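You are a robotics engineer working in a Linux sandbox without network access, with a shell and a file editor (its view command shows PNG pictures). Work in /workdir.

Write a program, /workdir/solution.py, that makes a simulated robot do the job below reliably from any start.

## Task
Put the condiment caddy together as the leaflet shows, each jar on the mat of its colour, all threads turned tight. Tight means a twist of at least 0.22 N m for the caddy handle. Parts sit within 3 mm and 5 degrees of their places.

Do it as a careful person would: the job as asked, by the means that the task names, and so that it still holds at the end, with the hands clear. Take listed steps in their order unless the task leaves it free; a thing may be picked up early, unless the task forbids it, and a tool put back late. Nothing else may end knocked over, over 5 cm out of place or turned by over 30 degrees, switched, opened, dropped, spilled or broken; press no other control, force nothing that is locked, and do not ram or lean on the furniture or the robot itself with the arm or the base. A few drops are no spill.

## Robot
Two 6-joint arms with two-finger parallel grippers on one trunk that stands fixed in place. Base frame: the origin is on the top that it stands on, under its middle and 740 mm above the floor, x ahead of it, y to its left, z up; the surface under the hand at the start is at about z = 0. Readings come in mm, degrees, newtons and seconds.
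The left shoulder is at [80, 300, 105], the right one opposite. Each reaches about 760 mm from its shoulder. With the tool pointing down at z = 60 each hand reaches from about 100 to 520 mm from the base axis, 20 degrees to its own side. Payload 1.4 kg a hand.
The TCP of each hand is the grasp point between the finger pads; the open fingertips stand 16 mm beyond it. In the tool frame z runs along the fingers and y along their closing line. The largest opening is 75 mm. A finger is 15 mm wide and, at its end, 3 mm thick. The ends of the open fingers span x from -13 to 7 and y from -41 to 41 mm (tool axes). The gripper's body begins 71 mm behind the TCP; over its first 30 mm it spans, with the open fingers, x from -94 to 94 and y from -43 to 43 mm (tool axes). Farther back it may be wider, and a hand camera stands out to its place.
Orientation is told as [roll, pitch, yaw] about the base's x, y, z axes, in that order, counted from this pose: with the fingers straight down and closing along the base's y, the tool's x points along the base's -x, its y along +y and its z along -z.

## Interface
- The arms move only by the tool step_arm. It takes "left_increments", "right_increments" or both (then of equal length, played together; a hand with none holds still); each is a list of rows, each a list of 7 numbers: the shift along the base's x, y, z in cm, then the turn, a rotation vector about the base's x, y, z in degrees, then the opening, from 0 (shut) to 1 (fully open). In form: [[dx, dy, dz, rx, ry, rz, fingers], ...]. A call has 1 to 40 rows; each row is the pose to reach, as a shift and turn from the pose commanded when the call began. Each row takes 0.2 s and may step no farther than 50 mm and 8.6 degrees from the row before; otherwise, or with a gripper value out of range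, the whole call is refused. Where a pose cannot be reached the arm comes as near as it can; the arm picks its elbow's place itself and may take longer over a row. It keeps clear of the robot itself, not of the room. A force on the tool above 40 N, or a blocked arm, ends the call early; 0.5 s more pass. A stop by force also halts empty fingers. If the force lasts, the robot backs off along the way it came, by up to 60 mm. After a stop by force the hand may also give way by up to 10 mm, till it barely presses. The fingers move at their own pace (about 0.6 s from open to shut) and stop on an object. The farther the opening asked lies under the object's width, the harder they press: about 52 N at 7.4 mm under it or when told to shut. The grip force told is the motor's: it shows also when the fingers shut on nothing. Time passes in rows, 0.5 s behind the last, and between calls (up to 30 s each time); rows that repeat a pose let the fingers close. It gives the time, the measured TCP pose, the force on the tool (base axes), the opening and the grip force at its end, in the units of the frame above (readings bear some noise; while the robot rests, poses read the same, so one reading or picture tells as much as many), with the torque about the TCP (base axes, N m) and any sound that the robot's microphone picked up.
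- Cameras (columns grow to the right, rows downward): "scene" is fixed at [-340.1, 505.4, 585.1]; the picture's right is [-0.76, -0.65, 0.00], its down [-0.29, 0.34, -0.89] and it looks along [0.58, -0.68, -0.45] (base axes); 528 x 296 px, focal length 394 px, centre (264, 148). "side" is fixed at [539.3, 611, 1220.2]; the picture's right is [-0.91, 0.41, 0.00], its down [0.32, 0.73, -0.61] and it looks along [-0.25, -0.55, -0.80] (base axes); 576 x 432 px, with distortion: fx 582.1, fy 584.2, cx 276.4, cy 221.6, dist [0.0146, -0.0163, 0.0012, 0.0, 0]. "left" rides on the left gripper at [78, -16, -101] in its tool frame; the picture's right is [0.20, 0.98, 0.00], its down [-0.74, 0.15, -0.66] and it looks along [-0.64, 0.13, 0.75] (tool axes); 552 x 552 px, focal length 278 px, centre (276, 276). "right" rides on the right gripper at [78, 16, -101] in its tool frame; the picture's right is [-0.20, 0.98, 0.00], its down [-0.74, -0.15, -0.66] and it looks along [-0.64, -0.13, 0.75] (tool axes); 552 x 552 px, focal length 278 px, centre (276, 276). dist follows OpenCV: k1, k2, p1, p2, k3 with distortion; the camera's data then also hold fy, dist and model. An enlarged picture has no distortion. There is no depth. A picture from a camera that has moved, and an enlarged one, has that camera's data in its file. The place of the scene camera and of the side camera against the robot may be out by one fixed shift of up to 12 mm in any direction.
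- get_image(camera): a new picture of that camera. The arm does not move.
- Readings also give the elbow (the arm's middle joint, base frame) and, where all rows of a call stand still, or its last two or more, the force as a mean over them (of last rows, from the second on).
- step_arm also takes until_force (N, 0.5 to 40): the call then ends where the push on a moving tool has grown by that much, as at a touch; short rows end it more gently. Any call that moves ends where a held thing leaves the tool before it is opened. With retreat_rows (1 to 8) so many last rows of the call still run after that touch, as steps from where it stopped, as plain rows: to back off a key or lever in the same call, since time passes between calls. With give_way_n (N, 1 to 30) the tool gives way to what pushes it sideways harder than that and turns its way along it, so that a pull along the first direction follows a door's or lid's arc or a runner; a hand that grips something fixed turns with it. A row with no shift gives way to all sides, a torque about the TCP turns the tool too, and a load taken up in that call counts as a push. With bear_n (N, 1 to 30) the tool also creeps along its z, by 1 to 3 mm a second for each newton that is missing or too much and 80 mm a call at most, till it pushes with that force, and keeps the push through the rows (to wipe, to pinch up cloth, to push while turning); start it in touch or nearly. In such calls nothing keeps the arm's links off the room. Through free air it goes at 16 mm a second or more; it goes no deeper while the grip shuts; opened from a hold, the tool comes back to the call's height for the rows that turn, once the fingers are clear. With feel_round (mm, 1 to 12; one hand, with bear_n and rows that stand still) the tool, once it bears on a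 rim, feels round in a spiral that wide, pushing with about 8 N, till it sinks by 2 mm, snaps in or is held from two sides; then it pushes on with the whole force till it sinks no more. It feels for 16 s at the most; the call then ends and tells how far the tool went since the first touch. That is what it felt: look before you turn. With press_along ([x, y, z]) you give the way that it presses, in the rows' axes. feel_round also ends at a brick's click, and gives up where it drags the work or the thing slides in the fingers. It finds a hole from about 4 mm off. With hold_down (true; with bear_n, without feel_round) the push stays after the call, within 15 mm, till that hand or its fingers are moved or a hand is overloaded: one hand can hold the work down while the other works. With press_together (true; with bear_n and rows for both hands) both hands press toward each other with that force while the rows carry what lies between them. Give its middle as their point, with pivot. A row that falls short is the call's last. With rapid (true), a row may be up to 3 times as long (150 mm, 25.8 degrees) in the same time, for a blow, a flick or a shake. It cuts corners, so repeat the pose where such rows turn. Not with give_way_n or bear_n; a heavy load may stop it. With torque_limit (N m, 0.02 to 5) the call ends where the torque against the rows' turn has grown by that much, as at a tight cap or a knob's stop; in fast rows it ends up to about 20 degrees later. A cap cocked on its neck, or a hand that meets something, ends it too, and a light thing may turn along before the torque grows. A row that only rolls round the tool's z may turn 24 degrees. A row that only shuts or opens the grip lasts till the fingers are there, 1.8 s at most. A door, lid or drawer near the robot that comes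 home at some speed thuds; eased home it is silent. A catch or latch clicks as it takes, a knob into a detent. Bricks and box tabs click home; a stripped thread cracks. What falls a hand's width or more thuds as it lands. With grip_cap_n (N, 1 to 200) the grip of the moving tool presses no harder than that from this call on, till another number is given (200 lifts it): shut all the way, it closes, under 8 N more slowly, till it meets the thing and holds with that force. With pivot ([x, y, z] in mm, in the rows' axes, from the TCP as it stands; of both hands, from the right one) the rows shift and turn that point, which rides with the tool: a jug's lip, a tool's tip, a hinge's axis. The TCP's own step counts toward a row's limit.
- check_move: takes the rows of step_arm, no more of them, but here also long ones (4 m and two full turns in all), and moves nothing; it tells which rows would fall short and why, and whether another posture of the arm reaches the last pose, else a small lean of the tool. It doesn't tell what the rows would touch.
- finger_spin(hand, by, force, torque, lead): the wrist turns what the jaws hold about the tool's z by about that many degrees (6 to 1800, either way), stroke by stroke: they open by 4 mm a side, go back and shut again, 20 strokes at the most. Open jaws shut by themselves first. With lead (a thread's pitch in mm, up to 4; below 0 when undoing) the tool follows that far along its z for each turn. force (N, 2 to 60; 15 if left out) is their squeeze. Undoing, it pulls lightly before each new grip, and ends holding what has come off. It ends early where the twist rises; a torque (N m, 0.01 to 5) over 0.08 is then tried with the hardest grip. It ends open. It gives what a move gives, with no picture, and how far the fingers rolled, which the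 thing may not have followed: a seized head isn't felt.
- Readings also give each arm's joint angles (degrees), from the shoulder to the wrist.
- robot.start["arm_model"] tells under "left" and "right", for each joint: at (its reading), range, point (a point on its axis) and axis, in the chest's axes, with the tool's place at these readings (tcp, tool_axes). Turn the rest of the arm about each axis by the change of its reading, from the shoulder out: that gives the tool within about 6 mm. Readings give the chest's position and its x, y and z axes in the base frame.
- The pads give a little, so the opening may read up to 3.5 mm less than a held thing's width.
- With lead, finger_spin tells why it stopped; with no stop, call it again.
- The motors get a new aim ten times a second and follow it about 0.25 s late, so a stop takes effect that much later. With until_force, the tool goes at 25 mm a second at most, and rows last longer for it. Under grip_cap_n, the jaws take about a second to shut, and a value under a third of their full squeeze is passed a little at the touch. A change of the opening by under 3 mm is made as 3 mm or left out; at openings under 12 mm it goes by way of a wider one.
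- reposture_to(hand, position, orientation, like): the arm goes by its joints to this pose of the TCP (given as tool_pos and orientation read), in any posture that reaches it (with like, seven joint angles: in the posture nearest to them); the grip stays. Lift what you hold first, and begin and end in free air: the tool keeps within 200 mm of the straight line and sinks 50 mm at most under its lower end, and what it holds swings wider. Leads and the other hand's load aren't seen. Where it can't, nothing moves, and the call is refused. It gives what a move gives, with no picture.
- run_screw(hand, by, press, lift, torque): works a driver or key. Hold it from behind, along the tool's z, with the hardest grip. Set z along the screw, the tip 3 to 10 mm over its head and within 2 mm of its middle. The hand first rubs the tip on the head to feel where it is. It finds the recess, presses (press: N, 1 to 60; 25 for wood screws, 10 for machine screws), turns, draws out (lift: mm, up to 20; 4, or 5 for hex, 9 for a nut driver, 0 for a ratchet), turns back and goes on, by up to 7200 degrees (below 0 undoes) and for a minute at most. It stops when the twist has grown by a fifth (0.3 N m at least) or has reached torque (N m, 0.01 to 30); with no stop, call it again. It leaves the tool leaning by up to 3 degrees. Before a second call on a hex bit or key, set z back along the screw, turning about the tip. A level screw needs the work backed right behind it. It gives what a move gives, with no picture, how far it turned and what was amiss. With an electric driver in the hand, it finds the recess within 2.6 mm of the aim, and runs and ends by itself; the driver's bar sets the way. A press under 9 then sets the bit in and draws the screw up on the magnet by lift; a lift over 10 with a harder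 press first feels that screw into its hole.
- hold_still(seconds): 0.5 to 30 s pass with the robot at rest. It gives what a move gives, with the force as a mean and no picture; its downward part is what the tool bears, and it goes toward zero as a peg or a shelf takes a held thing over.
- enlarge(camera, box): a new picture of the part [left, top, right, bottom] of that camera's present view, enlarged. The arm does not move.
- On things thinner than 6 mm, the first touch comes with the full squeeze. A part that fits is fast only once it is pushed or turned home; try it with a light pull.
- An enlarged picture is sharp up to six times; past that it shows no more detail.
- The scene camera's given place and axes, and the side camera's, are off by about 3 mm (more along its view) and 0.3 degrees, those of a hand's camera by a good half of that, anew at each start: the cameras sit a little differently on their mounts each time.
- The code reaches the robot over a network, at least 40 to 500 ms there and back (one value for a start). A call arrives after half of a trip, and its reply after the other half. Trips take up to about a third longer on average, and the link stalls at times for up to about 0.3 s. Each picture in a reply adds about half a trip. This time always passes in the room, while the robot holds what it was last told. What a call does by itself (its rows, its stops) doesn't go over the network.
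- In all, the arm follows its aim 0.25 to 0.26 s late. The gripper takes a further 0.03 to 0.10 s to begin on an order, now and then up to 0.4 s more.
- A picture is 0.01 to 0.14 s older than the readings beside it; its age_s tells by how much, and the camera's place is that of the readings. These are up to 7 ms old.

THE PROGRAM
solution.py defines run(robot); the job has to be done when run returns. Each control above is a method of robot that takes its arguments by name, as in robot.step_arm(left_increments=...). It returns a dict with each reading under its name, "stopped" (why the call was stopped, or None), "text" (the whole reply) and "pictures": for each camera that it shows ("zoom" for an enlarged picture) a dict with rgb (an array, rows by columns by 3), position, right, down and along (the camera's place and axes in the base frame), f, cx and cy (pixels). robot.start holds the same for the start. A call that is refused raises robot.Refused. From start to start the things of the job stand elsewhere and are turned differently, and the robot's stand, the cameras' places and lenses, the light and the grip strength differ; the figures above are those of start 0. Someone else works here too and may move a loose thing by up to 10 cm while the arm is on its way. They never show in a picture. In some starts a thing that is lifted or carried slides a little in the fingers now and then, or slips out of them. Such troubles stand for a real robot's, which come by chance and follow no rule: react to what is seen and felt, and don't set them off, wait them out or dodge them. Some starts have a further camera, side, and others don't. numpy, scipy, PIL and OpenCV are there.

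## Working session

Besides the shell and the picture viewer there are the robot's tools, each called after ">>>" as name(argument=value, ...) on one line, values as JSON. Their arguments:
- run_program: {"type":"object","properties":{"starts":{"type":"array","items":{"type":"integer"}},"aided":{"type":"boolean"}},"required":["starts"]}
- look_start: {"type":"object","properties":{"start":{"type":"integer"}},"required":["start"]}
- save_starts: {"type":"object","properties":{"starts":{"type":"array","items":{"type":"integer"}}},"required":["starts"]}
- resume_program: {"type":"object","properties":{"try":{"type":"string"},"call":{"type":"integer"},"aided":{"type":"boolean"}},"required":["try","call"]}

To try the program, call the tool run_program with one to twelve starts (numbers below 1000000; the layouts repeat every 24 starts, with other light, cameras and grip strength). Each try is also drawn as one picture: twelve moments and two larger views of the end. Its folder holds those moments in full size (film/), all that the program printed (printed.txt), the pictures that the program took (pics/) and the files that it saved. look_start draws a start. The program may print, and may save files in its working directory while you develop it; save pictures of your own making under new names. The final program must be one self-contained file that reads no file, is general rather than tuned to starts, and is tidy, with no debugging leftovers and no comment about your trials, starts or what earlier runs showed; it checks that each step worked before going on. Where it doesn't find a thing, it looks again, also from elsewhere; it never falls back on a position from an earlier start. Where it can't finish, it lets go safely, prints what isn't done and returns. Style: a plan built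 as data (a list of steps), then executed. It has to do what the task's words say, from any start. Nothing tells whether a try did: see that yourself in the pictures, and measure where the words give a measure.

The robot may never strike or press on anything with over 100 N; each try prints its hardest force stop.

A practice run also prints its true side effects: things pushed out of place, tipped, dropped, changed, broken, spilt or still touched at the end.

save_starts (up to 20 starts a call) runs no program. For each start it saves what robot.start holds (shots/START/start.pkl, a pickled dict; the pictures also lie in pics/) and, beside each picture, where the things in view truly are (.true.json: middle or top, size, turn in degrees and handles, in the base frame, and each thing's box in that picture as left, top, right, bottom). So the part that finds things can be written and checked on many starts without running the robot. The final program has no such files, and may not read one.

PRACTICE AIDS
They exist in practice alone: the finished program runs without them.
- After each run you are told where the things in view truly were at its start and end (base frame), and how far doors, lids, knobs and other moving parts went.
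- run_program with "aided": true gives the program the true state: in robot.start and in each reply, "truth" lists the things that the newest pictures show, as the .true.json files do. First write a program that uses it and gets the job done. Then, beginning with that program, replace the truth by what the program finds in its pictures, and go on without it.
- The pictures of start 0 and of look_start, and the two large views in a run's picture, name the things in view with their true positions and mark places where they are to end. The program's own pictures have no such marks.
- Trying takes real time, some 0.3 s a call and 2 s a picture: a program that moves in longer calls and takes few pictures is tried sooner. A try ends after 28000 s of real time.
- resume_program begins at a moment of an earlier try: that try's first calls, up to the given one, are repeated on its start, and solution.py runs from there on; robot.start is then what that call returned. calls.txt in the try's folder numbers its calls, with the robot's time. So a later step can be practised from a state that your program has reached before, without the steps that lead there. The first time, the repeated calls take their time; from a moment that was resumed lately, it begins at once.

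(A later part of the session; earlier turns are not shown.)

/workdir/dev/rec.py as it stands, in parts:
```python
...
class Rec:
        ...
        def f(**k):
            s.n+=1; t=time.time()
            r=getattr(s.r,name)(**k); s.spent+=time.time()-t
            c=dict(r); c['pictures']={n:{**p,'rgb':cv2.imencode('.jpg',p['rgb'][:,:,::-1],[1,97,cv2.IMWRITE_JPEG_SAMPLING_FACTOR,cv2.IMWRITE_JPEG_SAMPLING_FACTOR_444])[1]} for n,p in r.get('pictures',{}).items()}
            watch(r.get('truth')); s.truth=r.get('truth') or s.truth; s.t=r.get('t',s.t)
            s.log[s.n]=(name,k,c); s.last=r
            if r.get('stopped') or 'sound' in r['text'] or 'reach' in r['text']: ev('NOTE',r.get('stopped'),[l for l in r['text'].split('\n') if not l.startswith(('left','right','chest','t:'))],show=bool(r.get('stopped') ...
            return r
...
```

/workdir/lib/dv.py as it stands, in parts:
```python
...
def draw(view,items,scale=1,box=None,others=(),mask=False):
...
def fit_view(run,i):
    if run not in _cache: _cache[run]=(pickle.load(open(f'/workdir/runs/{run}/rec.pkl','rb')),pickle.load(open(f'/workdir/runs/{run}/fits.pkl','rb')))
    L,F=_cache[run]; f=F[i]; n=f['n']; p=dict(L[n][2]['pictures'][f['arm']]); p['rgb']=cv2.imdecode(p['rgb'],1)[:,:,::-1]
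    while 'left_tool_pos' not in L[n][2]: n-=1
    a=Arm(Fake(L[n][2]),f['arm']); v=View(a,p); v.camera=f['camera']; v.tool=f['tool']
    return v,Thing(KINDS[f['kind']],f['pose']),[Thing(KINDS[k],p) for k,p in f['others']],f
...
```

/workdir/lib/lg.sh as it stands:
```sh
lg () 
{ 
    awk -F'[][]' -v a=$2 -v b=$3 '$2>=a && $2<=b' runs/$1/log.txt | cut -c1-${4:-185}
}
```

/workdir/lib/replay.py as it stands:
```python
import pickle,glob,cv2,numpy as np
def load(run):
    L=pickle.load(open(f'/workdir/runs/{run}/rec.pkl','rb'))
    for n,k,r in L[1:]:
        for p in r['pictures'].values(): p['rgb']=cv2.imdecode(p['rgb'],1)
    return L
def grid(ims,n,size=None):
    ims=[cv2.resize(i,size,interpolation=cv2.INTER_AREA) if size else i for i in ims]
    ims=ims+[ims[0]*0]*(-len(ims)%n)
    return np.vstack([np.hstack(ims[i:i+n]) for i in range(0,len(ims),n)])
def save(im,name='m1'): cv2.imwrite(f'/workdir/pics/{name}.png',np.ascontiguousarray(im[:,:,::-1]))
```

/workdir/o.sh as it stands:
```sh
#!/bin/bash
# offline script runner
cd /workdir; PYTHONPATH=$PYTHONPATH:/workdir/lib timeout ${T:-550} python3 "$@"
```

```bash
cd /workdir && ls runs | tail -20; cat lib/dv.py; grep -n "CARRY\|TROUBLE\|DROPPED\|LANDED\|FAILED" runs/031_start106/log.txt | cut -c1-200 | tail -50
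```

```text
027_start9
028_start9
029_start49
029_start50
029_start55
029_start56
029_start57
029_start59
030_start72
030_start73
030_start74
030_start75
030_start77
030_start79
030_start80
030_start83
031_start101
031_start106
031_start96
031_start99
import sys,pickle,json,time; sys.path.insert(0,'/workdir/lib')
import glob
from replay import *
import types
S=types.ModuleType('S'); sys.modules['S']=S
exec(compile(''.join(open(f).read() for f in sorted(glob.glob('/workdir/src/*.py'))),'/tmp/all.py','exec'),S.__dict__)
open('/tmp/all.py','w').write(''.join(open(f).read() for f in sorted(glob.glob('/workdir/src/*.py'))))
globals().update({k:v for k,v in S.__dict__.items() if not k.startswith('__')})
np.set_printoptions(precision=1,suppress=True,linewidth=170)
def pad(e): return np.insert(e,12,[0,0]) if len(e)==18 else e
class Fake:
    def __init__(s,start): s.start=start
def views_of(run):
    L=load(run); r=Fake(L[0][2]); arms={n:Arm(r,n) for n in SIDES}; V=[]
    for n,k,rep in L[1:]:
        if 'left_tool_pos' in rep:
            for a in arms.values(): a.read(rep)
        for c,p in rep['pictures'].items():
            if c in arms: V.append(View(arms[c],p))
    return arms,V,L
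def draw(view,items,scale=1,box=None,others=(),mask=False):
    im=np.clip(view.rgb,0,255).astype(np.uint8)
    if mask: im=(im*(0.75+0.25*view.clear[...,None])).astype(np.uint8); im[...,2]=np.where(view.clear<1,np.minimum(im[...,2].astype(int)+40,255),im[...,2])
    x0,y0,x1,y1=box or (0,0,552,552)
    im=cv2.resize(np.pad(im,((300,300),(300,300),(0,0)))[y0+300:y1+300,x0+300:x1+300],None,fx=scale,fy=scale,interpolation=cv2.INTER_CUBIC)
    for t in items:
        o=view.outline(t,[x for x in list(items)+list(others) if x is not t])
        for p in (view.pixels(carried(t.pose,o.points))-(x0,y0))*scale: cv2.circle(im,(int(p[0]),int(p[1])),1 if scale>2 else 0,(255,0,255) if scale>1 else (0,0,255),-1)
    return im
def crop(view,t,size=200,others=(),margin=1.25):
    px=np.concatenate([view.pixels(carried(t.pose,s.corners)) for s in t.kind.solids]); c=(px.min(0)+px.max(0))/2; h=int(min((px.max(0)-px.min(0)).max()/2*margin+4,290))
    x,y=np.clip(c,0,552).astype(int)
    return cv2.resize(draw(view,[t],size/(2*h),(x-h,y-h,x+h,y+h),others),(size,size))
def truth_of(st):
    out=[]
    for c in ('side','scene','left','right'):
        try: th=json.load(open(f'/workdir/shots/{st}/pics/000_{c}.true.json'))['things']
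        except Exception: continue
        for t in th:
            if not any(t['centre']==o['centre'] for o in out): out.append(t)
    return out
def near_truth(tr,t):
    c=carried(t.pose,np.concatenate([s.corners for s in t.kind.solids])); c=(c.min(0)+c.max(0))/2
    o=min(tr,key=lambda o:np.hypot(*(c[:2]-o['centre'][:2]))); d=c[:2]-o['centre'][:2]
    return f"{o['name'][:14]} {d}" if np.hypot(*d)<25 else f'? {c[:2]}'
def calibrated(run):
    arms,V,L=views_of(run); arms=list(arms.values())
    import os
    f=f'/tmp/cal_{run}.pkl'
    if not os.path.exists(f):
        recs=[base_record(v,r) for v in V for r in [base_in(v)] if r]
        B=calibrate(arms,recs); pickle.dump((B,[a.errors for a in arms]),open(f,'wb'))
    B,E=pickle.load(open(f,'rb'))
    for a,e in zip(arms,E): a.errors=e
    for v in V: v.camera=v.camera_with(v.arm.errors)
    return arms,V,Thing(BASE,B)
KINDS={k.name:k for k in [BASE,PLATE,RACK,HANDLE,LID,PILLAR,SPOON,LEAFLET,*JARS.values()]}
_cache={}
def fit_view(run,i):
    if run not in _cache: _cache[run]=(pickle.load(open(f'/workdir/runs/{run}/rec.pkl','rb')),pickle.load(open(f'/workdir/runs/{run}/fits.pkl','rb')))
    L,F=_cache[run]; f=F[i]; n=f['n']; p=dict(L[n][2]['pictures'][f['arm']]); p['rgb']=cv2.imdecode(p['rgb'],1)[:,:,::-1]
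    while 'left_tool_pos' not in L[n][2]: n-=1
    a=Arm(Fake(L[n][2]),f['arm']); v=View(a,p); v.camera=f['camera']; v.tool=f['tool']
    return v,Thing(KINDS[f['kind']],f['pose']),[Thing(KINDS[k],p) for k,p in f['others']],f
def show_fits(run,ids,size=330,cols=5,margin=1.3):
    ims=[]
    for i in ids:
        v,t,o,f=fit_view(run,i); im=crop(v,t,size,o,margin); cv2.putText(im,f"{i} q{f['q']:.2f}",(3,14),0,.5,(0,255,255)); ims.append(im)
    save(grid(ims,cols))

def views_new(run,upto=10**9):
    L=pickle.load(open(f'/workdir/runs/{run}/rec.pkl','rb')); r=Fake(L[min(L)][2]); arms={n:Arm(r,n) for n in SIDES}; V=[]
    sn=pickle.load(open(f'/workdir/runs/{run}/snaps.pkl','rb'))
    if sn:
        for a,s in zip(arms.values(),pickle.loads(sn[min(sn)])['arms']): a.errors=pad(s['errors'])
    for n in sorted(L)[1:]:
        if n>upto: break
        rep=L[n][2]
        if 'left_tool_pos' in rep:
            for a in arms.values(): a.read(rep)
        for c,p in rep['pictures'].items():
            if c in arms: v=View(arms[c],{**p,'rgb':cv2.imdecode(p['rgb'],1)[:,:,::-1]}); v.n=n; v.tool=arms[c].tool; V.append(v)
    return arms,V,L
def snap_things(run,n=None):
    sn=pickle.load(open(f'/workdir/runs/{run}/snaps.pkl','rb')); d=pickle.loads(sn[n or min(sn)])
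    return [Thing(KINDS[k],p) for k,p in d['things']]
def rectified(view,pose,ur=(-20,20),vr=(0,130),s=6,facing=True,step=5):
    """the plane through a thing's axis"""
    up=pose[:3,2]; u=pose[:3,0]
    if facing: u=unit(np.cross(pose[:3,3]-view.camera[:3,3],up))
    us,vs=np.meshgrid(np.arange(ur[0],ur[1],1/s),np.arange(vr[1],vr[0],-1/s))
    im=np.clip(cv2.remap(view.rgb,(view.pixels(pose[:3,3]+us[...,None]*u+vs[...,None]*up)-0.5).astype(np.float32),None,cv2.INTER_CUBIC),0,255).astype(np.uint8); g=im.copy()
    for a in range(int(np.ceil(ur[0]/step))*step,ur[1],step):
        x=int(round((a-ur[0])*s)); cv2.line(g,(x,0),(x,9999),(0,0,255),1)
    for a in range(int(np.ceil(vr[0]/step))*step,vr[1],step):
        y=int(round((vr[1]-a)*s)); cv2.line(g,(0,y),(9999,y),(0,0,255),1)
        if a%(2*step)==0: cv2.putText(im,str(a),(0,y-2),0,0.4,(255,0,0),1)
    return cv2.addWeighted(im,0.8,g,0.2,0)
def pics(run,ns):
    L=pickle.load(open(f'/workdir/runs/{run}/rec.pkl','rb'))
    return [cv2.imdecode(p['rgb'],1)[:,:,::-1] for n in ns for p in L[n][2]['pictures'].values()]
38:[77] CARRY pillar 1  r 3.5 [ 250. -658.] [404.   2.  10.  -0.] [286.  -2.  10.   0.] 
66:[97] CARRY pillar 2  r 4.6 [ 446. -461.] [417.  23.  10.  -0.] [380.   1.  10.  -0.] 
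91:[115] CARRY pillar 3  r 5.1 [ 339. -641.] [439. -39.  10.   0.] [225.   5.  10.  -0.] 
123:[138] CARRY pillar 4  r 8.0 [ 319. -531.] [346.  42.  20.   0.] [335.  -1.  20.   0.] 
147:[155] CARRY ring plate  l 6.3 [444. 170.] [400. -10.  40.   0.] [560.  19.  40.   0.] 
178:[180] CARRY spoon 1  r 5.0 [ 403. -419.] [362.  19.  10.   0.] [368.  -2.  10.  -0.] 
208:[200] CARRY spoon 2  r 5.7 [ 402. -503.] [396.  31.  10.  -0.] [204.  -2.  10.   0.] 
223:[211] DROPPED spoon from [ 355.9 -343.4  148.1] rel base [153.   5.] w0
224:[211] LANDED condiment spoon [324.0, -385.0, 5.0] rel [193. -29.   3.] tilt 90
226:[211] TROUBLE dropped
275:[282] CARRY spoon 2  r 1.2 [ 402. -462.] [377.  25.  10.  -0.] [204.  27.  10.  -0.] 
305:[302] CARRY spoon 3  r 2.0 [ 402. -545.] [418.  36.  20.  -0.] [405.   5.  20.  -0.] 
319:[313] DROPPED spoon from [ 443.3 -474.2  105.6] rel base [289.  85.] w0
320:[313] LANDED condiment spoon [425.0, -563.0, 73.0] rel [376.  61.  72.] tilt 30
322:[313] TROUBLE dropped
373:[390] CARRY spoon 3  r 23.0 [ 379. -363.] [244.  44.  15.   0.] [330. 117. -76.   0.] spot [ 354. -462.]
392:[406] TROUBLE the right arm refused a move: row 1 steps farther than a row can; nothing moved
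450:[458] CARRY spoon 3  r 2.6 [ 401. -418.] [356.  32.  18.  -5.] [406. -26.  20.   0.] 
466:[469] TROUBLE the ring plate is not where it should be
472:[472] TROUBLE the rack is not where it should be
478:[476] TROUBLE the rack is not where it should be
484:[480] TROUBLE the rack is not where it should be
490:[484] TROUBLE the rack is not where it should be
496:[488] TROUBLE the rack is not where it should be
502:[492] TROUBLE the rack is not where it should be
503:[492] TROUBLE spoon 3 has been tried too often
504:[492] FAILED spoon 3
510:[496] TROUBLE the rack is not where it should be
516:[500] TROUBLE the rack is not where it should be
522:[504] TROUBLE the rack is not where it should be
524:[504] CARRY spoon 4  r 4.1 [ 456. -543.] [468. 106.  10.  -0.] [469. -20.  10.  -0.] spot [384.  57.]
525:[504] TROUBLE the right arm finds no clear way
532:[508] TROUBLE the rack is not where it should be
538:[512] TROUBLE the rack is not where it should be
544:[516] TROUBLE the rack is not where it should be
550:[520] TROUBLE the rack is not where it should be
556:[524] TROUBLE the rack is not where it should be
562:[528] TROUBLE the rack is not where it should be
568:[532] TROUBLE the rack is not where it should be
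574:[536] TROUBLE the rack is not where it should be
580:[540] TROUBLE the rack is not where it should be
586:[544] TROUBLE the rack is not where it should be
587:[544] TROUBLE spoon 4 has been tried too often
588:[544] FAILED spoon 4
594:[548] TROUBLE the rack is not where it should be
600:[552] TROUBLE the rack is not where it should be
606:[556] TROUBLE the rack is not where it should be
612:[560] TROUBLE the rack is not where it should be
618:[564] TROUBLE the rack is not where it should be
624:[568] TROUBLE the rack is not where it should be
```

```bash
cd /workdir && . lib/lg.sh; lg 031_start106 390 472 200 | grep -v "cand " | cut -c1-200 | tail -62; cat > /tmp/a.py <<'E'
from dv import *
ims=[]
for i in (93,94,95,96,97,98):
    try: v,t,o,f=fit_view('031_start106',i)
    except Exception as e: print(e); continue
    im=draw(v,[t],1,others=o); cv2.putText(im,f"{i} {t.kind.name} q{f['q']:.2f}",(3,14),0,.5,(0,255,255)); ims.append(im)
save(grid(ims,3))
E
./o.sh /tmp/a.py
```

```text
[417]     r 6 rows  at [ 398.2 -409.6  133.4] miss [ -2.   -2.6 -12.4   1.2   1.5  -0.2] F [ 1.2  1.7 -0.8] T [-1. -3.  0.] w4.8 
[418]     r 2 rows  at [ 401.6 -407.4  145.7] miss [ 1.5 -0.4 -0.1  0.5 -0.5 -0.1] F [ 1.4  0.6 -0.3] T [3. 0. 0.] w4.8 
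[419]   fit#87 spoon held q0.62 moved [ 0.  -0.1 -0.2  0.  -0.   0.8] at [ 407.  -419.4   36.6] err [-0.9  1.2 -5.2] tilt 4 yaw 0 | STEADY [ 0.3  0.1 -0.  -0.   0.   1. ] err [-0.8  1.2 -5. ] tilt 4 y
[419]   fit#88 rack  q0.72 moved [ 0.2 -1.9  0.1 -0.  -0.  -0.1] at [ 379.4 -509.7    1.4] 
[420]     r 3 rows  at [ 399.9 -408.3  141.3] miss [-0.4  0.6  0.4 -0.2  0.2  0.3] F [-1.4 -2.1  1.1] T [0. 3. 5.] w4.8 
[421]     r 5 rows {'until_force': 12.0} at [ 399.9 -408.8  131.3] miss [-0.5  0.1  2.4 -0.1 -0.1 -0.2] F [ 0.  -0.1  0.9] T [2. 6. 1.] w4.8 
[422]     r 6 rows {'until_force': 12.0} at [ 399.7 -407.   129.3] miss [-0.6  1.9 14.4 -3.3 -1.8 -0.7] F [0.7 0.6 3.4] T [1. 7. 1.] w4.8 
[423] TRUTHMOVE condiment spoon [ 439. -593.   27.] 109
[423]     r 5 rows  at [ 399.5 -405.7  130.4] miss [  0.3  -1.6 -15.5   3.    1.6   0.5] F [-2.6 -2.4 -0.5] T [-10.  -1.   1.] w4.8 
[424] TRUTHMOVE condiment spoon [ 441. -599.    5.] 90
[424]     r 2 rows  at [ 398.1 -404.2  142.8] miss [-1.1 -0.1 -3.1  0.6  0.8  0.1] F [-0.8 -1.3 -0.5] T [0. 3. 2.] w4.8 
[425]   fit#89 spoon held q0.76 moved [-0.  -0.   0.8  0.   0.  -0.2] at [ 400.2 -416.5   34.6] err [-0.2  1.1 -5.2] tilt 3 yaw 0 | taken
[425]   fit#90 rack  q0.76 moved [-0.5  0.6  0.   0.  -0.   0.7] at [ 378.8 -509.1    1.4] 
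[426]     r 3 rows  at [ 397.5 -402.4  141.1] miss [ 0.2  0.8  1.   0.2 -0.4  0.1] F [ 2.2  2.4 -0.8] T [ 3.  0. -1.] w4.8 
[427]     r 5 rows {'until_force': 12.0} at [ 397.  -403.9  129.2] miss [-0.3 -0.6  1.1  0.  -0.4 -0.2] F [-0.8  0.2  2. ] T [ 0. -4.  0.] w4.8 
[428]     r 6 rows {'until_force': 12.0} at [ 398.5 -403.1  120. ] miss [ 1.2  0.2  5.9 -0.3 -0.3  0. ] F [-1.4 -0.8  4.5] T [56. 20. 13.] w4.8 
[428] SNAP put t=1070
[429]     r 2 rows  at [ 399.2 -402.9  121. ] miss [ 0.7  0.2  1.  -0.7 -0.5  0.1] F [-0.5 -1.   4.6] T [56. 18.  9.] w18.9 
[430]     r 7 rows  at [ 398.  -402.9  174.9] miss [-1.2 -0.1 -6.1 -0.3  1.4  0.1] F [-1.2 -1.5 -1.4] T [-2. -2.  1.] w18.9 
[431]     r 16 rows  at [ 339.7 -456.2  219. ] miss [ 0.7 -0.9 -2.2  1.1 -0.1 -0.4] F [ 2.8 -1.9  2.6] T [ 9.  4. -2.] w0.0 
[433]     r 15 rows  at [ 318.2 -388.9  215. ] miss [ 0.7  0.5  0.8 -0.1  0.4  0.4] F [ 1.9 -0.4  1. ] T [0. 5. 1.] w0.0 
[435]     r 15 rows  at [ 375.1 -350.1  220.9] miss [-0.1  1.1 -0.3  0.1  0.7 -0.1] F [ 0.4 -0.6 -0.4] T [1. 1. 5.] w0.0 
[437]     r 6 rows  at [ 336.  -433.3  224.3] miss [-1.3  0.1  0.8  0.1  0.1 -0.8] F [ 0.8  1.2 -0.6] T [-4. -2. -2.] w0.0 
[439]     r 35 rows  at [ 402.1 -174.7  221.4] miss [-0.5 -0.3  0.2 -0.5 -0.4 -0. ] F [3.8 0.9 3.9] T [-4.  2. -7.] w0.0 
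[441]     r 15 rows  at [ 340.1 -146.8  213.4] miss [ 0.8 -0.5 -0.8 -0.6 -0.3  0.1] F [1.6 1.4 1.7] T [-4.  4.  5.] w0.0 
[443]     r 15 rows  at [349.2 -77.7 222. ] miss [-0.2  0.2  0.7  0.   0.2 -0.2] F [ 2.7  0.6 -0.1] T [1. 1. 5.] w0.0 
[445]     r 6 rows  at [ 384.7 -162.1  225.4] miss [-0.5 -1.   1.9 -0.   0.  -0.4] F [-4.2  1.1 -3.3] T [-3.  0. -5.] w0.0 
[446] shown ring plate [ 340.3 -188.8   49.9] 0.91
[447]     r 17 rows  at [ 407.9 -595.2  120.5] miss [ 2.1  0.1 -2.7 -0.5  0.2 -0.2] F [ 2.4 -1.6  1.7] T [ 1.  2. -3.] w0.0 
[449]     r 12 rows  at [ 406.  -576.   122.2] miss [-1.   0.3  0.9 -0.3  0.1  0.4] F [-4.1  3.5 -2.5] T [-2. -1.  2.] w0.0 
[451]     r 12 rows  at [ 425.9 -571.6  123.7] miss [ 0.7 -0.8  0.4 -0.   0.5 -0.2] F [ 4.9 -4.6  1.1] T [0. 1. 5.] w0.0 
[453]     r 24 rows  at [ 379.5 -419.3  189.3] miss [-1.4  2.   0.8  0.5  0.8 -0.1] F [ 2.1 -1.1  1.2] T [ 2. -3. -2.] w0.0 
[455]     r 12 rows  at [ 376.8 -404.5  186.6] miss [ 1.4 -1.4 -0.9 -0.2 -0.5  0.3] F [ 1.9 -0.5  0.7] T [1. 3. 3.] w0.0 
[457]     r 12 rows  at [ 388.4 -391.5  189. ] miss [-2.1  0.2  0.5 -0.   1.2 -0.3] F [-1.3 -0.3 -0.5] T [ 1. -6.  3.] w0.0 
[458] stock 8 views; missing [] gone []
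[458]    + spoon [ 436.9 -600.     5. ] -17 90 err [-4.1 -1.  -0. ] tilt 90 yaw 180
[458]    + spoon [ 401.1 -410.4   69. ] 104 6 err [-1.9  3.6  0. ] tilt 7 yaw 2
[458] shown spoon [ 427.1 -266.9   14.5] 0.92
[458] shown spoon [ 262.8 -274.1   13.1] 0.62
[458] CARRY spoon 3  r 2.6 [ 401. -418.] [356.  32.  18.  -5.] [406. -26.  20.   0.] 
[459]     r 18 rows  at [ 401.6 -409.3  172.6] miss [ 2.6 -0.4  0.4  0.4 -0.1  0. ] F [ 1.1 -0.4  2. ] T [-2.  4. -3.] w35.0 
[460]   fit#91 rack  q0.85 moved [ 0.4  0.3  0.3  0.1 -0.1  0.2] at [ 377.5 -510.7    1.1] 
[460]   fit#92 spoon  q0.47 moved [ 0.2 -1.5  0.  -0.4  0.  -0. ] at [ 401.  -419.6    9.7] err [-1.6  2.7  0.5] tilt 7 yaw 2
[461]     r 5 rows  at [ 398.3 -408.6  143.3] miss [-1.1  0.9  0.6  0.1 -0.4 -0. ] F [ 2.5 -0.5  1.2] T [ 1.  4. -5.] w35.0 
[462]     r 8 rows {'until_force': 12.0} at [ 399.3 -410.4  115. ] miss [-0.1 -0.9  0.3 -0.1 -0.2  0.2] F [-0.4 -0.4  0.6] T [3. 2. 1.] w35.0 
[463]   fit#93 rack  q0.85 moved [ 0.2  0.2 -0.3  0.1  0.  -0.1] at [ 377.7 -510.5    0.8] 
[463]   fit#94 spoon  q0.85 moved [-0.  -1.3  0.  -1.1 -0.4  0. ] at [ 401.2 -420.8    9.6] err [-1.7  2.5  0.1] tilt 7 yaw 2
[464]     r 2 rows  at [ 399.8 -407.5  113.2] miss [ 0.8  1.2 -1.1  0.   0.5 -0.1] F [ 1.4 -0.3  0.1] T [3. 0. 1.] w35.0 
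[465]     r 2 rows  at [ 399.3 -408.   113.3] miss [-0.5 -0.5  0.1 -0.3  0.   0. ] F [ 1.6 -1.   1.2] T [ 0.  3. -3.] w20.0 
[466]     r 6 rows  at [ 394.4 -402.2  135. ] miss [-4.8  5.9 -6.2  1.6  1.1  0.2] F [-1.7 -0.6 -5.8] T [ 19. -10.   5.] w20.0 
[467]   fit#95 spoon held q0.68 moved [ 0.  -0.   0.7 -0.3  0.  -0. ] at [ 394.4 -411.7   31.6] err [-2.7  2.3  1.4] tilt 6 yaw 2 | STEADY [ 0.1 -0.5  0.  -0.2 -0.1  0.1] err [-2.6  2.3  0.7] tilt 6 y
[468] TRUTHMOVE condiment spoon [ 428. -104.  147.] 6
[468]     r 19 rows  at [ 421.2 -107.4  193. ] miss [ 5.9 -4.   6.6 -1.7 -1.  -0.2] F [6.1 3.5 3.7] T [-1.  2.  0.] w19.8 
[469]   fit#96 spoon held q0.20 moved [ 0.   0.6 -1.4  0.   0.   0.8] at [ 426.  -109.3   87.3] err [-3.2 -2.7  0.4] tilt 6 yaw 4 | STEADY [0. 0. 0. 0. 0. 0.] err [-3.2 -3.4  1.8] tilt 6 yaw 4
[469]   fit#97 ring plate  q0.03 moved [ 1.2  1.3 -0.1  0.   0.   0.4] at [ 341.6 -187.5   49.8] err [-0.5  1.5  1. ] tilt 0 yaw -2
[469] TROUBLE the ring plate is not where it should be
[470]     r 5 rows  at [ 420.2 -107.6  232.1] miss [-1.  -0.1 -0.9 -0.1  0.3  0.1] F [2.3 0.6 2. ] T [-1.  3. -2.] w19.8 
[471] TRUTHMOVE condiment spoon [ 408. -417.  112.] 7
[471]     r 17 rows  at [ 400.  -419.9  158. ] miss [ 0.9 -0.4  0.9  0.4  0.1 -0.2] F [ 2.4 -0.2  0.7] T [0. 3. 3.] w19.8 
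[472]   fit#98 spoon held q0.19 moved [ 0.   0.1 -1.3  0.  -0.   0.3] at [ 402.1 -419.9   52.2] err [-6.1 -3.8  0.5] tilt 7 yaw 4 | STEADY [0. 0. 0. 0. 0. 0.] err [-6.2 -3.9  1.7] tilt 7 yaw 4
[472]   fit#99 rack  q0.01 moved [-0.6  3.6 -0.   0.   0.  -2.2] at [ 377.1 -507.     0.8] 
[472] TROUBLE the rack is not where it should be
```

View /workdir/pics/m1.png

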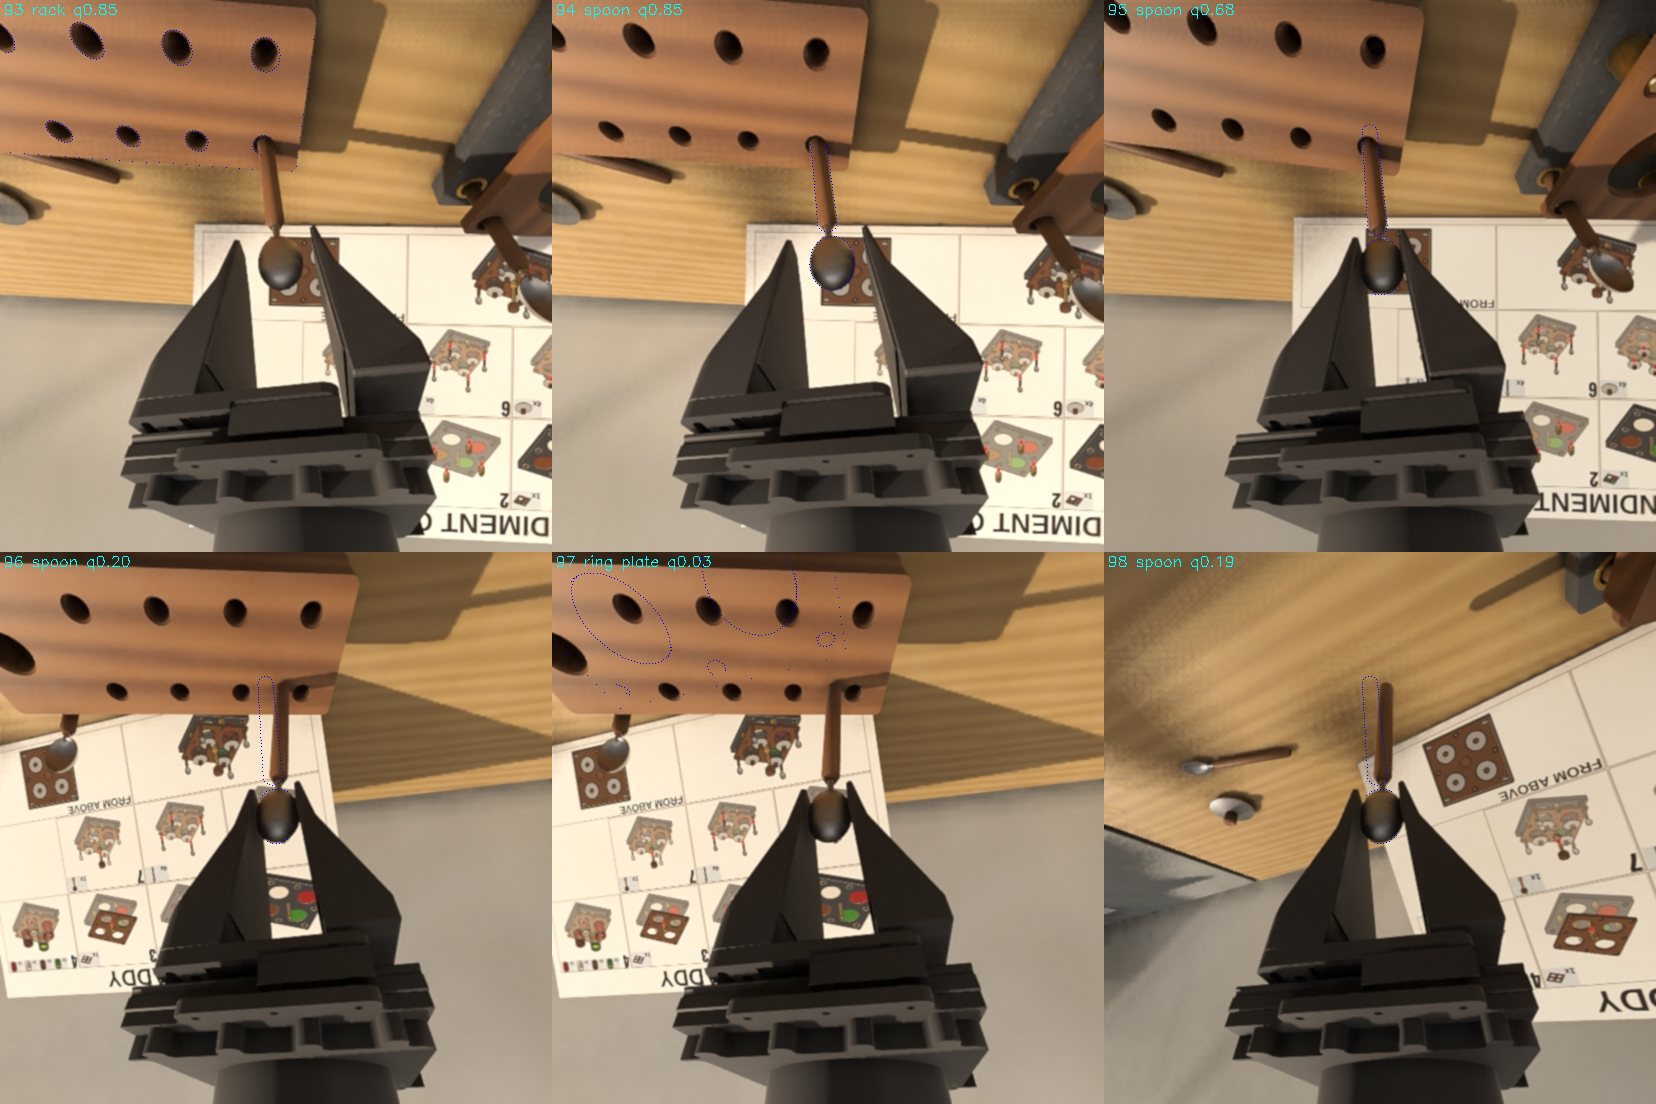

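```bash
cd /workdir && for r in 96 99 101; do echo == $r; grep "CARRY\|TROUBLE\|DROPPED\|LANDED\|FAILED" runs/031_start$r/log.txt | grep -v "pillar\|ring plate  \|TROUBLE dropped\|DROPPED" | cut -c1-150 | uniq -f1 | head -34; done
```

```text
== 96
[170] CARRY spoon 1  r 6.2 [ 404. -462.] [379.  26.  10.   1.] [357.  -3.  10.  -0.] 
[181] LANDED condiment spoon [433.0, -254.0, 5.0] rel [115.   9.   5.] tilt 90
[204] CARRY spoon 1  r 1.1 [ 403. -419.] [363.  19.  10.   0.] [358.  27.  10.  -0.] 
[227] CARRY spoon 2  r 6.0 [ 403. -505.] [398.  31.  10.  -0.] [343.  -7.  10.  -0.] 
[244] LANDED condiment spoon [402.0, -347.0, 72.0] rel [ 82. -81.  72.] tilt 1
[259] CARRY spoon 2  r 3.8 [ 401. -348.] [344.   2.   9.  -1.] [344.  24.  10.   0.] 
[271] CARRY spoon 3  r 1.5 [ 404. -546.] [421.  36.  10.   0.] [208.  -3.  10.  -0.] 
[282] LANDED sugar jar [168.0, 82.0, 35.0] rel [-146.  350.   36.] tilt 0
[282] LANDED condiment spoon [199.0, -241.0, 5.0] rel [-119.   27.    5.] tilt 90
[297] TROUBLE no hand can bring a spoon to its place
[409] TROUBLE spoon 3 has been tried too often
[409] FAILED spoon 3
[410] CARRY spoon 4 AWAY handle r 10.4 [ 215. -471.] [333.  -2. -15.  12.] [571.   6.  71.   0.] spot [420. 150.]
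[427] TROUBLE no hand can bring a spoon to its place
[607] TROUBLE spoon 4 has been tried too often
[607] FAILED spoon 4
== 99
[174] CARRY spoon 1  r 4.7 [ 404. -221.] [350. -14.  20.  -2.] [409.   3.  20.   0.] 
[187] LANDED condiment spoon [383.0, -27.0, 5.0] rel [  -2. -166.    5.] tilt 90
[212] CARRY spoon 1  r 7.5 [ 403. -304.] [341.   1.  20.  -0.] [408.  33.  20.  -0.] 
[239] CARRY spoon 2  r 1.5 [ 403. -262.] [343.  -6.  20.   0.] [446.  -6.  20.   0.] 
[265] CARRY spoon 3  r 0.3 [ 404. -346.] [347.   8.   0.  -1.] [246.   5.   0.   0.] 
[276] LANDED condiment spoon [250.0, -182.0, 5.0] rel [-178.  -63.    6.] tilt 90
[297] CARRY spoon 3  l 10.5 [374. -86.] [432. 123. -30.   0.] [624.   4.  58.  -0.] spot [ 356. -262.]
[307] TROUBLE the left arm was stopped: stopped in row 6 (left hand): the held thing left the tool; the commanded pose is now the measured one
[331] CARRY spoon 3  l 8.2 [ 309. -171.] [ 529. -106.  -20.    0.] [316.   6. -19.   0.] spot [361. 318.]
[350] CARRY spoon 3  l 10.9 [360. 319.] [401.   5. -10.  -0.] [623.  23.  80.  -0.] spot [ 356. -263.]
[406] TROUBLE the left arm was stopped: stopped in row 6 (left hand): the held thing left the tool; the commanded pose is now the measured one
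[431] CARRY spoon 3 AWAY lid l 0.6 [394.  81.] [399. -27.  -0.   0.] [361.   5.   0.   0.] spot [420. 270.]
[453] CARRY spoon 3 AWAY lid r 0.4 [ 394. -496.] [387.   0.   0.  -0.] [216.  -4.   0.   0.] spot [ 240. -180.]
[471] TROUBLE no hand can bring a spoon to its place
[507] TROUBLE spoon 3 has been tried too often
[507] FAILED spoon 3
[508] CARRY spoon 4  r 2.9 [ 443. -365.] [398. -14.  15.   0.] [487.   3.  14.   0.] spot [275. 125.]
[520] LANDED condiment spoon [441.0, -278.0, 5.0] rel [-239. -267.    7.] tilt 90
[549] CARRY spoon 4 AWAY lid l 1.8 [ 241. -179.] [510.  -6.  20.  -0.] [377.   3.  20.   0.] spot [420. 180.]
[567] CARRY spoon 4 AWAY handle r 8.7 [ 306. -208.] [181.  48.  40.  -0.] [ 152. -100.  -46.    0.] spot [ 210. -270.]
[587] TROUBLE no hand can bring a spoon to its place
[671] TROUBLE spoon 4 has been tried too often
[671] FAILED spoon 4
== 101
[168] CARRY spoon 1  r 5.8 [ 406. -438.] [371.  41.  10.  -0.] [331.  -3.  10.   0.] 
[180] LANDED condiment spoon [316.0, -416.0, 5.0] rel [140.   7.   5.] tilt 90
[195] CARRY spoon 1  r 7.4 [ 420. -477.] [400.  46.  19.   0.] [330.  28.  20.   0.] 
[214] CARRY spoon 2  r 7.8 [ 434. -517.] [432.  50.  20.   0.] [174. -21.  20.   1.] 
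[229] LANDED condiment spoon [226.0, -366.0, 72.0] rel [ 85. -81.  73.] tilt 5
[244] CARRY spoon 2  r 1.2 [ 225. -363.] [182. -38.   5.  -0.] [175.   9.  10.   0.] 
[254] CARRY spoon 3  r 3.9 [ 449. -555.] [463.  53.  30.   0.] [334.  -1.  30.   0.] 
[271] LANDED condiment spoon [379.0, -191.0, 72.0] rel [-81.  82.  72.] tilt 0
[334] CARRY spoon 3  r 0.9 [ 380. -189.] [337. -16.  10.  -0.] [336.  14.  10.   0.] 
[343] CARRY spoon 4  r 3.2 [ 376. -409.] [271.  32.  20.  -0.] [497.   6.  18.  -0.] spot [456. 108.]
[354] LANDED condiment spoon [464.0, -159.0, 5.0] rel [-109.  167.    5.] tilt 90
[377] CARRY spoon 4  r 10.0 [461. -99.] [420.  81.  40.  -0.] [ 335. -100.  -49.    0.] spot [ 361. -453.]
[385] TROUBLE the grip on the spoon failed
[408] CARRY spoon 4  r 12.8 [ 466. -100.] [ 421. -101.  -15.   -0.] [390.  11.  76.   0.] spot [ 390. -532.]
[413] TROUBLE the fingers do not get round the spoon
[436] CARRY spoon 4  r 11.0 [ 454. -184.] [399. -89. -30.  -0.] [389.  21.  60.  -0.] spot [ 420. -478.]
[457] TROUBLE no hand can bring a spoon to its place
[479] CARRY spoon 4  r 8.0 [ 419. -477.] [411. -67.  38.  -6.] [396.   1.  40.  -0.] spot [ 421. -476.]
[498] CARRY spoon 4  r 1.1 [ 420. -477.] [402.   1.   9.   0.] [183.   0.  10.   0.] 
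[521] CARRY handle  r 6.2 [ 511. -547.] [516. -63.  20.  12.] [460.  -4.  16.  -3.] spot [375.  24.]
[558] CARRY handle  r 4.3 [ 371. -248.] [358.   1.  -5.  -0.] [556.   2.  38.  -0.] spot [360. 101.]
[578] CARRY handle  l 8.0 [362.  96.] [380.  73. -35.   0.] [423.  -4.  55.   0.] spot [390.  30.]
[596] CARRY handle  r 3.0 [391.  28.] [462.   0.  30.   0.] [239.  -2.  30.   0.] 
```

```bash
cd /workdir && . lib/lg.sh; lg 031_start99 297 307 175 | grep -v "cand \|stock\|shown\|   + "; echo; lg 031_start101 377 385 175| grep -v "cand \|stock\|shown\|   + "; echo;  lg 031_start101 436 456 175| grep -v "cand \|stock\|shown\|   + "
```

```text
[297] CARRY spoon 3  l 10.5 [374. -86.] [432. 123. -30.   0.] [624.   4.  58.  -0.] spot [ 356. -262.]
[298]     r 18 rows  at [ 105.4 -692.7  246.3] miss [ 1.4  2.4  1.7  0.3 -0.  -0.5] F [-0.5  4.7 -4. ] T [-5. -2. -4.] w0.0 
[299]     l 25 rows  at [385.9  14.2  78.3] miss [-1.1 -3.1  2.   0.6 -0.1  0.2] F [0.5 0.4 1.4] T [5. 4. 1.] w35.0 
[300]   fit#76 spoon  q0.83 moved [ 0.3 -1.5  0.5  0.  -0.  -0.4] at [374.1 -87.3   4.7] err [ 1.3 -0.9  1.1] tilt 90 yaw -180
[301]     l 5 rows  at [388.8  17.6  46.7] miss [ 0.7  1.9 -0.2  0.3 -0.1  0.4] F [ 1.5 -0.5  1.2] T [ 6.  5. -6.] w35.0 
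[302]     l 8 rows {'until_force': 12.0} at [387.7  15.5  18.8] miss [-0.4 -0.2 -0.1 -0.1 -0.2 -0.1] F [ 1.  -0.3  1.3] T [ 2. -1. -2.] w35.0 
[303]   fit#77 spoon  q0.82 moved [ 0.5  0.5  0.8  0.1  0.  -0. ] at [374.6 -86.9   5.5] err [ 1.8 -0.4  2. ] tilt 90 yaw -180
[304]     l 2 rows  at [387.4  16.   18.2] miss [-0.3  0.5 -0.6 -0.1  0.  -0.3] F [-1.2  0.6  1. ] T [3. 4. 4.] w20.2 
[305] TRUTHMOVE condiment spoon [380. -27.  28.] 90
[305]     l 6 rows  at [386.8  16.8  42.1] miss [-0.4  0.8 -4.   0.4  0.8 -0. ] F [ 0.2  0.1 -0.8] T [4. 2. 1.] w20.0 
[306]   fit#78 spoon held q0.95 moved [-0.2  0.4  0.3  0.1  0.2  0.9] at [373.8 -86.1  29.6] err [3.2 0.5 3.2] tilt 90 yaw -180 | STEADY [ 1.2 -0.2  0.   0.   0.1  0.9] err [3
[307] TRUTHMOVE condiment spoon [331. -19.   5.] 90
[307] NOTE stopped in row 6 (left hand): the held thing left the tool; the commanded pose is now the measured one ['heard: thud', 'stopped in row 6 (left hand): the held thing
[307] TROUBLE the left arm was stopped: stopped in row 6 (left hand): the held thing left the tool; the commanded pose is now the measured one

[377] CARRY spoon 4  r 10.0 [461. -99.] [420.  81.  40.  -0.] [ 335. -100.  -49.    0.] spot [ 361. -453.]
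[378]     r 23 rows  at [ 468.9 -204.6   78.5] miss [ 0.3 -0.7  1.7  0.2  0.1 -0.4] F [1.  0.5 0.7] T [-3.  2. -1.] w35.0 
[379]   fit#87 spoon  q0.54 moved [-0.4  0.2 -0.1  0.  -0.  -0. ] at [460.8 -98.8   3.7] err [3.1 0.2 0.3] tilt 90 yaw 1
[380]     r 5 rows  at [ 469.9 -203.7   45.7] miss [ 1.7 -0.  -1.   0.4 -0.   0.2] F [ 4.7 -0.2 -0.1] T [ 0.  2. -1.] w35.0 
[381]     r 8 rows {'until_force': 12.0} at [ 466.6 -203.4   18. ] miss [-1.6  0.2 -0.7 -0.   0.6 -0.2] F [-2.3 -0.1  0.5] T [ 2.  1. -3.] w35.0 
[382]   fit#88 spoon  q0.38 moved [-2.1 -3.4  0.1 -0.  -0.   1.9] at [ 458.7 -102.2    3.8] err [ 2.8 -2.9  0.4] tilt 90 yaw 3
[383]     r 2 rows  at [ 470.1 -206.3   19.6] miss [ 0.5  0.4  0.8 -0.1 -0.  -0.1] F [-0.3 -0.7 -0.4] T [ 3.  3. -4.] w35.0 
[384]     r 2 rows  at [ 471.7 -205.7   24.4] miss [ 1.7  0.6  4.8  0.7 -0.3  0.3] F [0.7 0.1 0.5] T [ 6.  4. -3.] w0.0 
[385]     r 2 rows  at [ 471.3 -205.7   23.4] miss [-0.4  0.  -1.  -0.   0.1  0.1] F [-0.2  0.8 -0.2] T [1. 1. 0.] w35.0 
[385] TROUBLE the grip on the spoon failed

[436] CARRY spoon 4  r 11.0 [ 454. -184.] [399. -89. -30.  -0.] [389.  21.  60.  -0.] spot [ 420. -478.]
[437]     r 9 rows  at [ 457.8 -288.4   77.5] miss [-0.6  0.   1.1 -0.1 -0.2 -0.2] F [-4.5  1.3 -0.5] T [-1. -3. -4.] w35.0 
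[438]   fit#90 spoon  q0.74 moved [-1.  -0.2  0.1  0.   0.   0.2] at [ 453.4 -184.7    5.4] err [ 1.5 -0.8  1.1] tilt 90 yaw -1
[439]     r 5 rows  at [ 459.1 -288.6   46.4] miss [ 1.3 -0.  -0.1  0.  -0.2 -0.1] F [-2.9  0.7 -0.4] T [ 3.  0. -3.] w35.0 
[440]     r 8 rows {'until_force': 12.0} at [ 457.4 -289.7   18.1] miss [-0.4 -1.1 -0.4  0.1 -0.1 -0. ] F [-3.1  1.8 -0.1] T [-5. -1. -4.] w35.0 
[441]   fit#91 spoon  q0.79 moved [-0.3  0.5  0.8 -0.  -0.   0.2] at [ 453.2 -184.2    6.2] err [ 1.5 -0.3  1.9] tilt 90 yaw -1
[442]     r 2 rows  at [ 457.8 -288.7   18.9] miss [-0.  -0.6 -0.4 -0.1  0.   0.1] F [ 3.6 -1.3 -0.2] T [ 1.  1. -4.] w35.0 
[443] TRUTHMOVE condiment spoon [ 455. -240.   11.] 90
[443]     r 2 rows  at [ 459.4 -287.5   23.4] miss [ 1.6  1.2  4.5  0.9 -0.4 -0.2] F [ 0.1 -0.1  0.7] T [ 3. -1.  0.] w5.0 
[445] TRUTHMOVE condiment spoon [ 453. -239.   33.] 90
[445]     r 6 rows  at [ 458.1 -286.5   46.5] miss [-1.3  1.  -4.9 -0.2  1.   0.3] F [-0.3  0.8 -0.7] T [ 2. -5. -5.] w5.0 
[446]   fit#92 spoon held q0.72 moved [-0.1 -1.  10.2 -0.3 -1.7  1. ] at [ 449.9 -183.8   36.1] err [ 0.4 -4.7  6.6] tilt 90 yaw 168 | taken
[447] TRUTHMOVE condiment spoon [ 424. -480.  105.] 1
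[447]     r 27 rows  at [ 412.8 -477.1  155.2] miss [-0.4 -1.4  1.1 -0.1 -0.5  0.6] F [-0.5  0.   0.4] T [ 3.  5. -4.] w5.0 
[448]   fit#93 spoon held q0.94 moved [-0.  -0.8 -6.4  0.1 -0.  -1.8] at [ 420.3 -480.2   45.6] err [-4.4 -0.2  0.9] tilt 1 yaw 159 | taken
[448]   fit#94 rack  q0.87 moved [ 0.2 -0.2  0.8 -0.  -0.1 -0.5] at [ 414.  -531.2   -0.3] 
[449]     r 4 rows  at [ 413.5 -475.   143.9] miss [-0.4  0.1 -1.4  0.1 -0.2 -0.3] F [-0.4  0.7  0.2] T [-1.  5.  2.] w5.0 
[450]   fit#95 spoon held q0.94 moved [ 0.   0.2 -0.1  0.1 -0.   1.1] at [ 420.8 -477.2   34.2] err [-2.7  1.3  0.4] tilt 2 yaw 160 | STEADY [ 0.1  0.5 -0.   0.1 -0.   1. ] er
[450]   fit#96 rack  q0.89 moved [0.6 2.3 0.2 0.1 0.  0.4] at [ 414.7 -528.9   -0. ] 
[451]     r 3 rows  at [ 414.9 -472.9  140.2] miss [ 0.8  0.3 -0.4 -0.1  0.2  0.5] F [-0.1 -0.7  0.8] T [-1.  2.  2.] w5.0 
[452]     r 5 rows {'until_force': 12.0} at [ 415.6 -473.4  135.1] miss [ 1.5 -0.2  6.5 -0.3 -0.5 -0. ] F [-1.3  0.3  3.2] T [ 0. 23.  1.] w5.0 
[453]     r 4 rows {'until_force': 12.0} at [ 416.7 -474.7  134.4] miss [ 2.5 -1.5  5.8 -0.6 -1.3  0.1] F [-1.1  0.8  3.2] T [ 1. 20. -5.] w5.0 
[454]     r 6 rows {'until_force': 12.0} at [ 416.6 -473.8  118.2] miss [ 2.5 -0.6  3.6 -0.1 -0.7 -0.1] F [-0.9  0.   3.4] T [ 5. 13. -1.] w5.0 
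[454] SNAP put t=1174
[455]     r 2 rows  at [ 412.  -471.3  109.5] miss [-4.6  2.4 -8.7  0.6  1.1 -0.2] F [-1.1  0.   0.6] T [-1. -5.  1.] w19.0 
[456]     r 7 rows  at [ 410.3 -469.5  160.9] miss [-1.8  1.9 -8.7  1.   1.6 -0. ] F [ 0.   0.  -2.8] T [-3. -5.  6.] w19.0 
```

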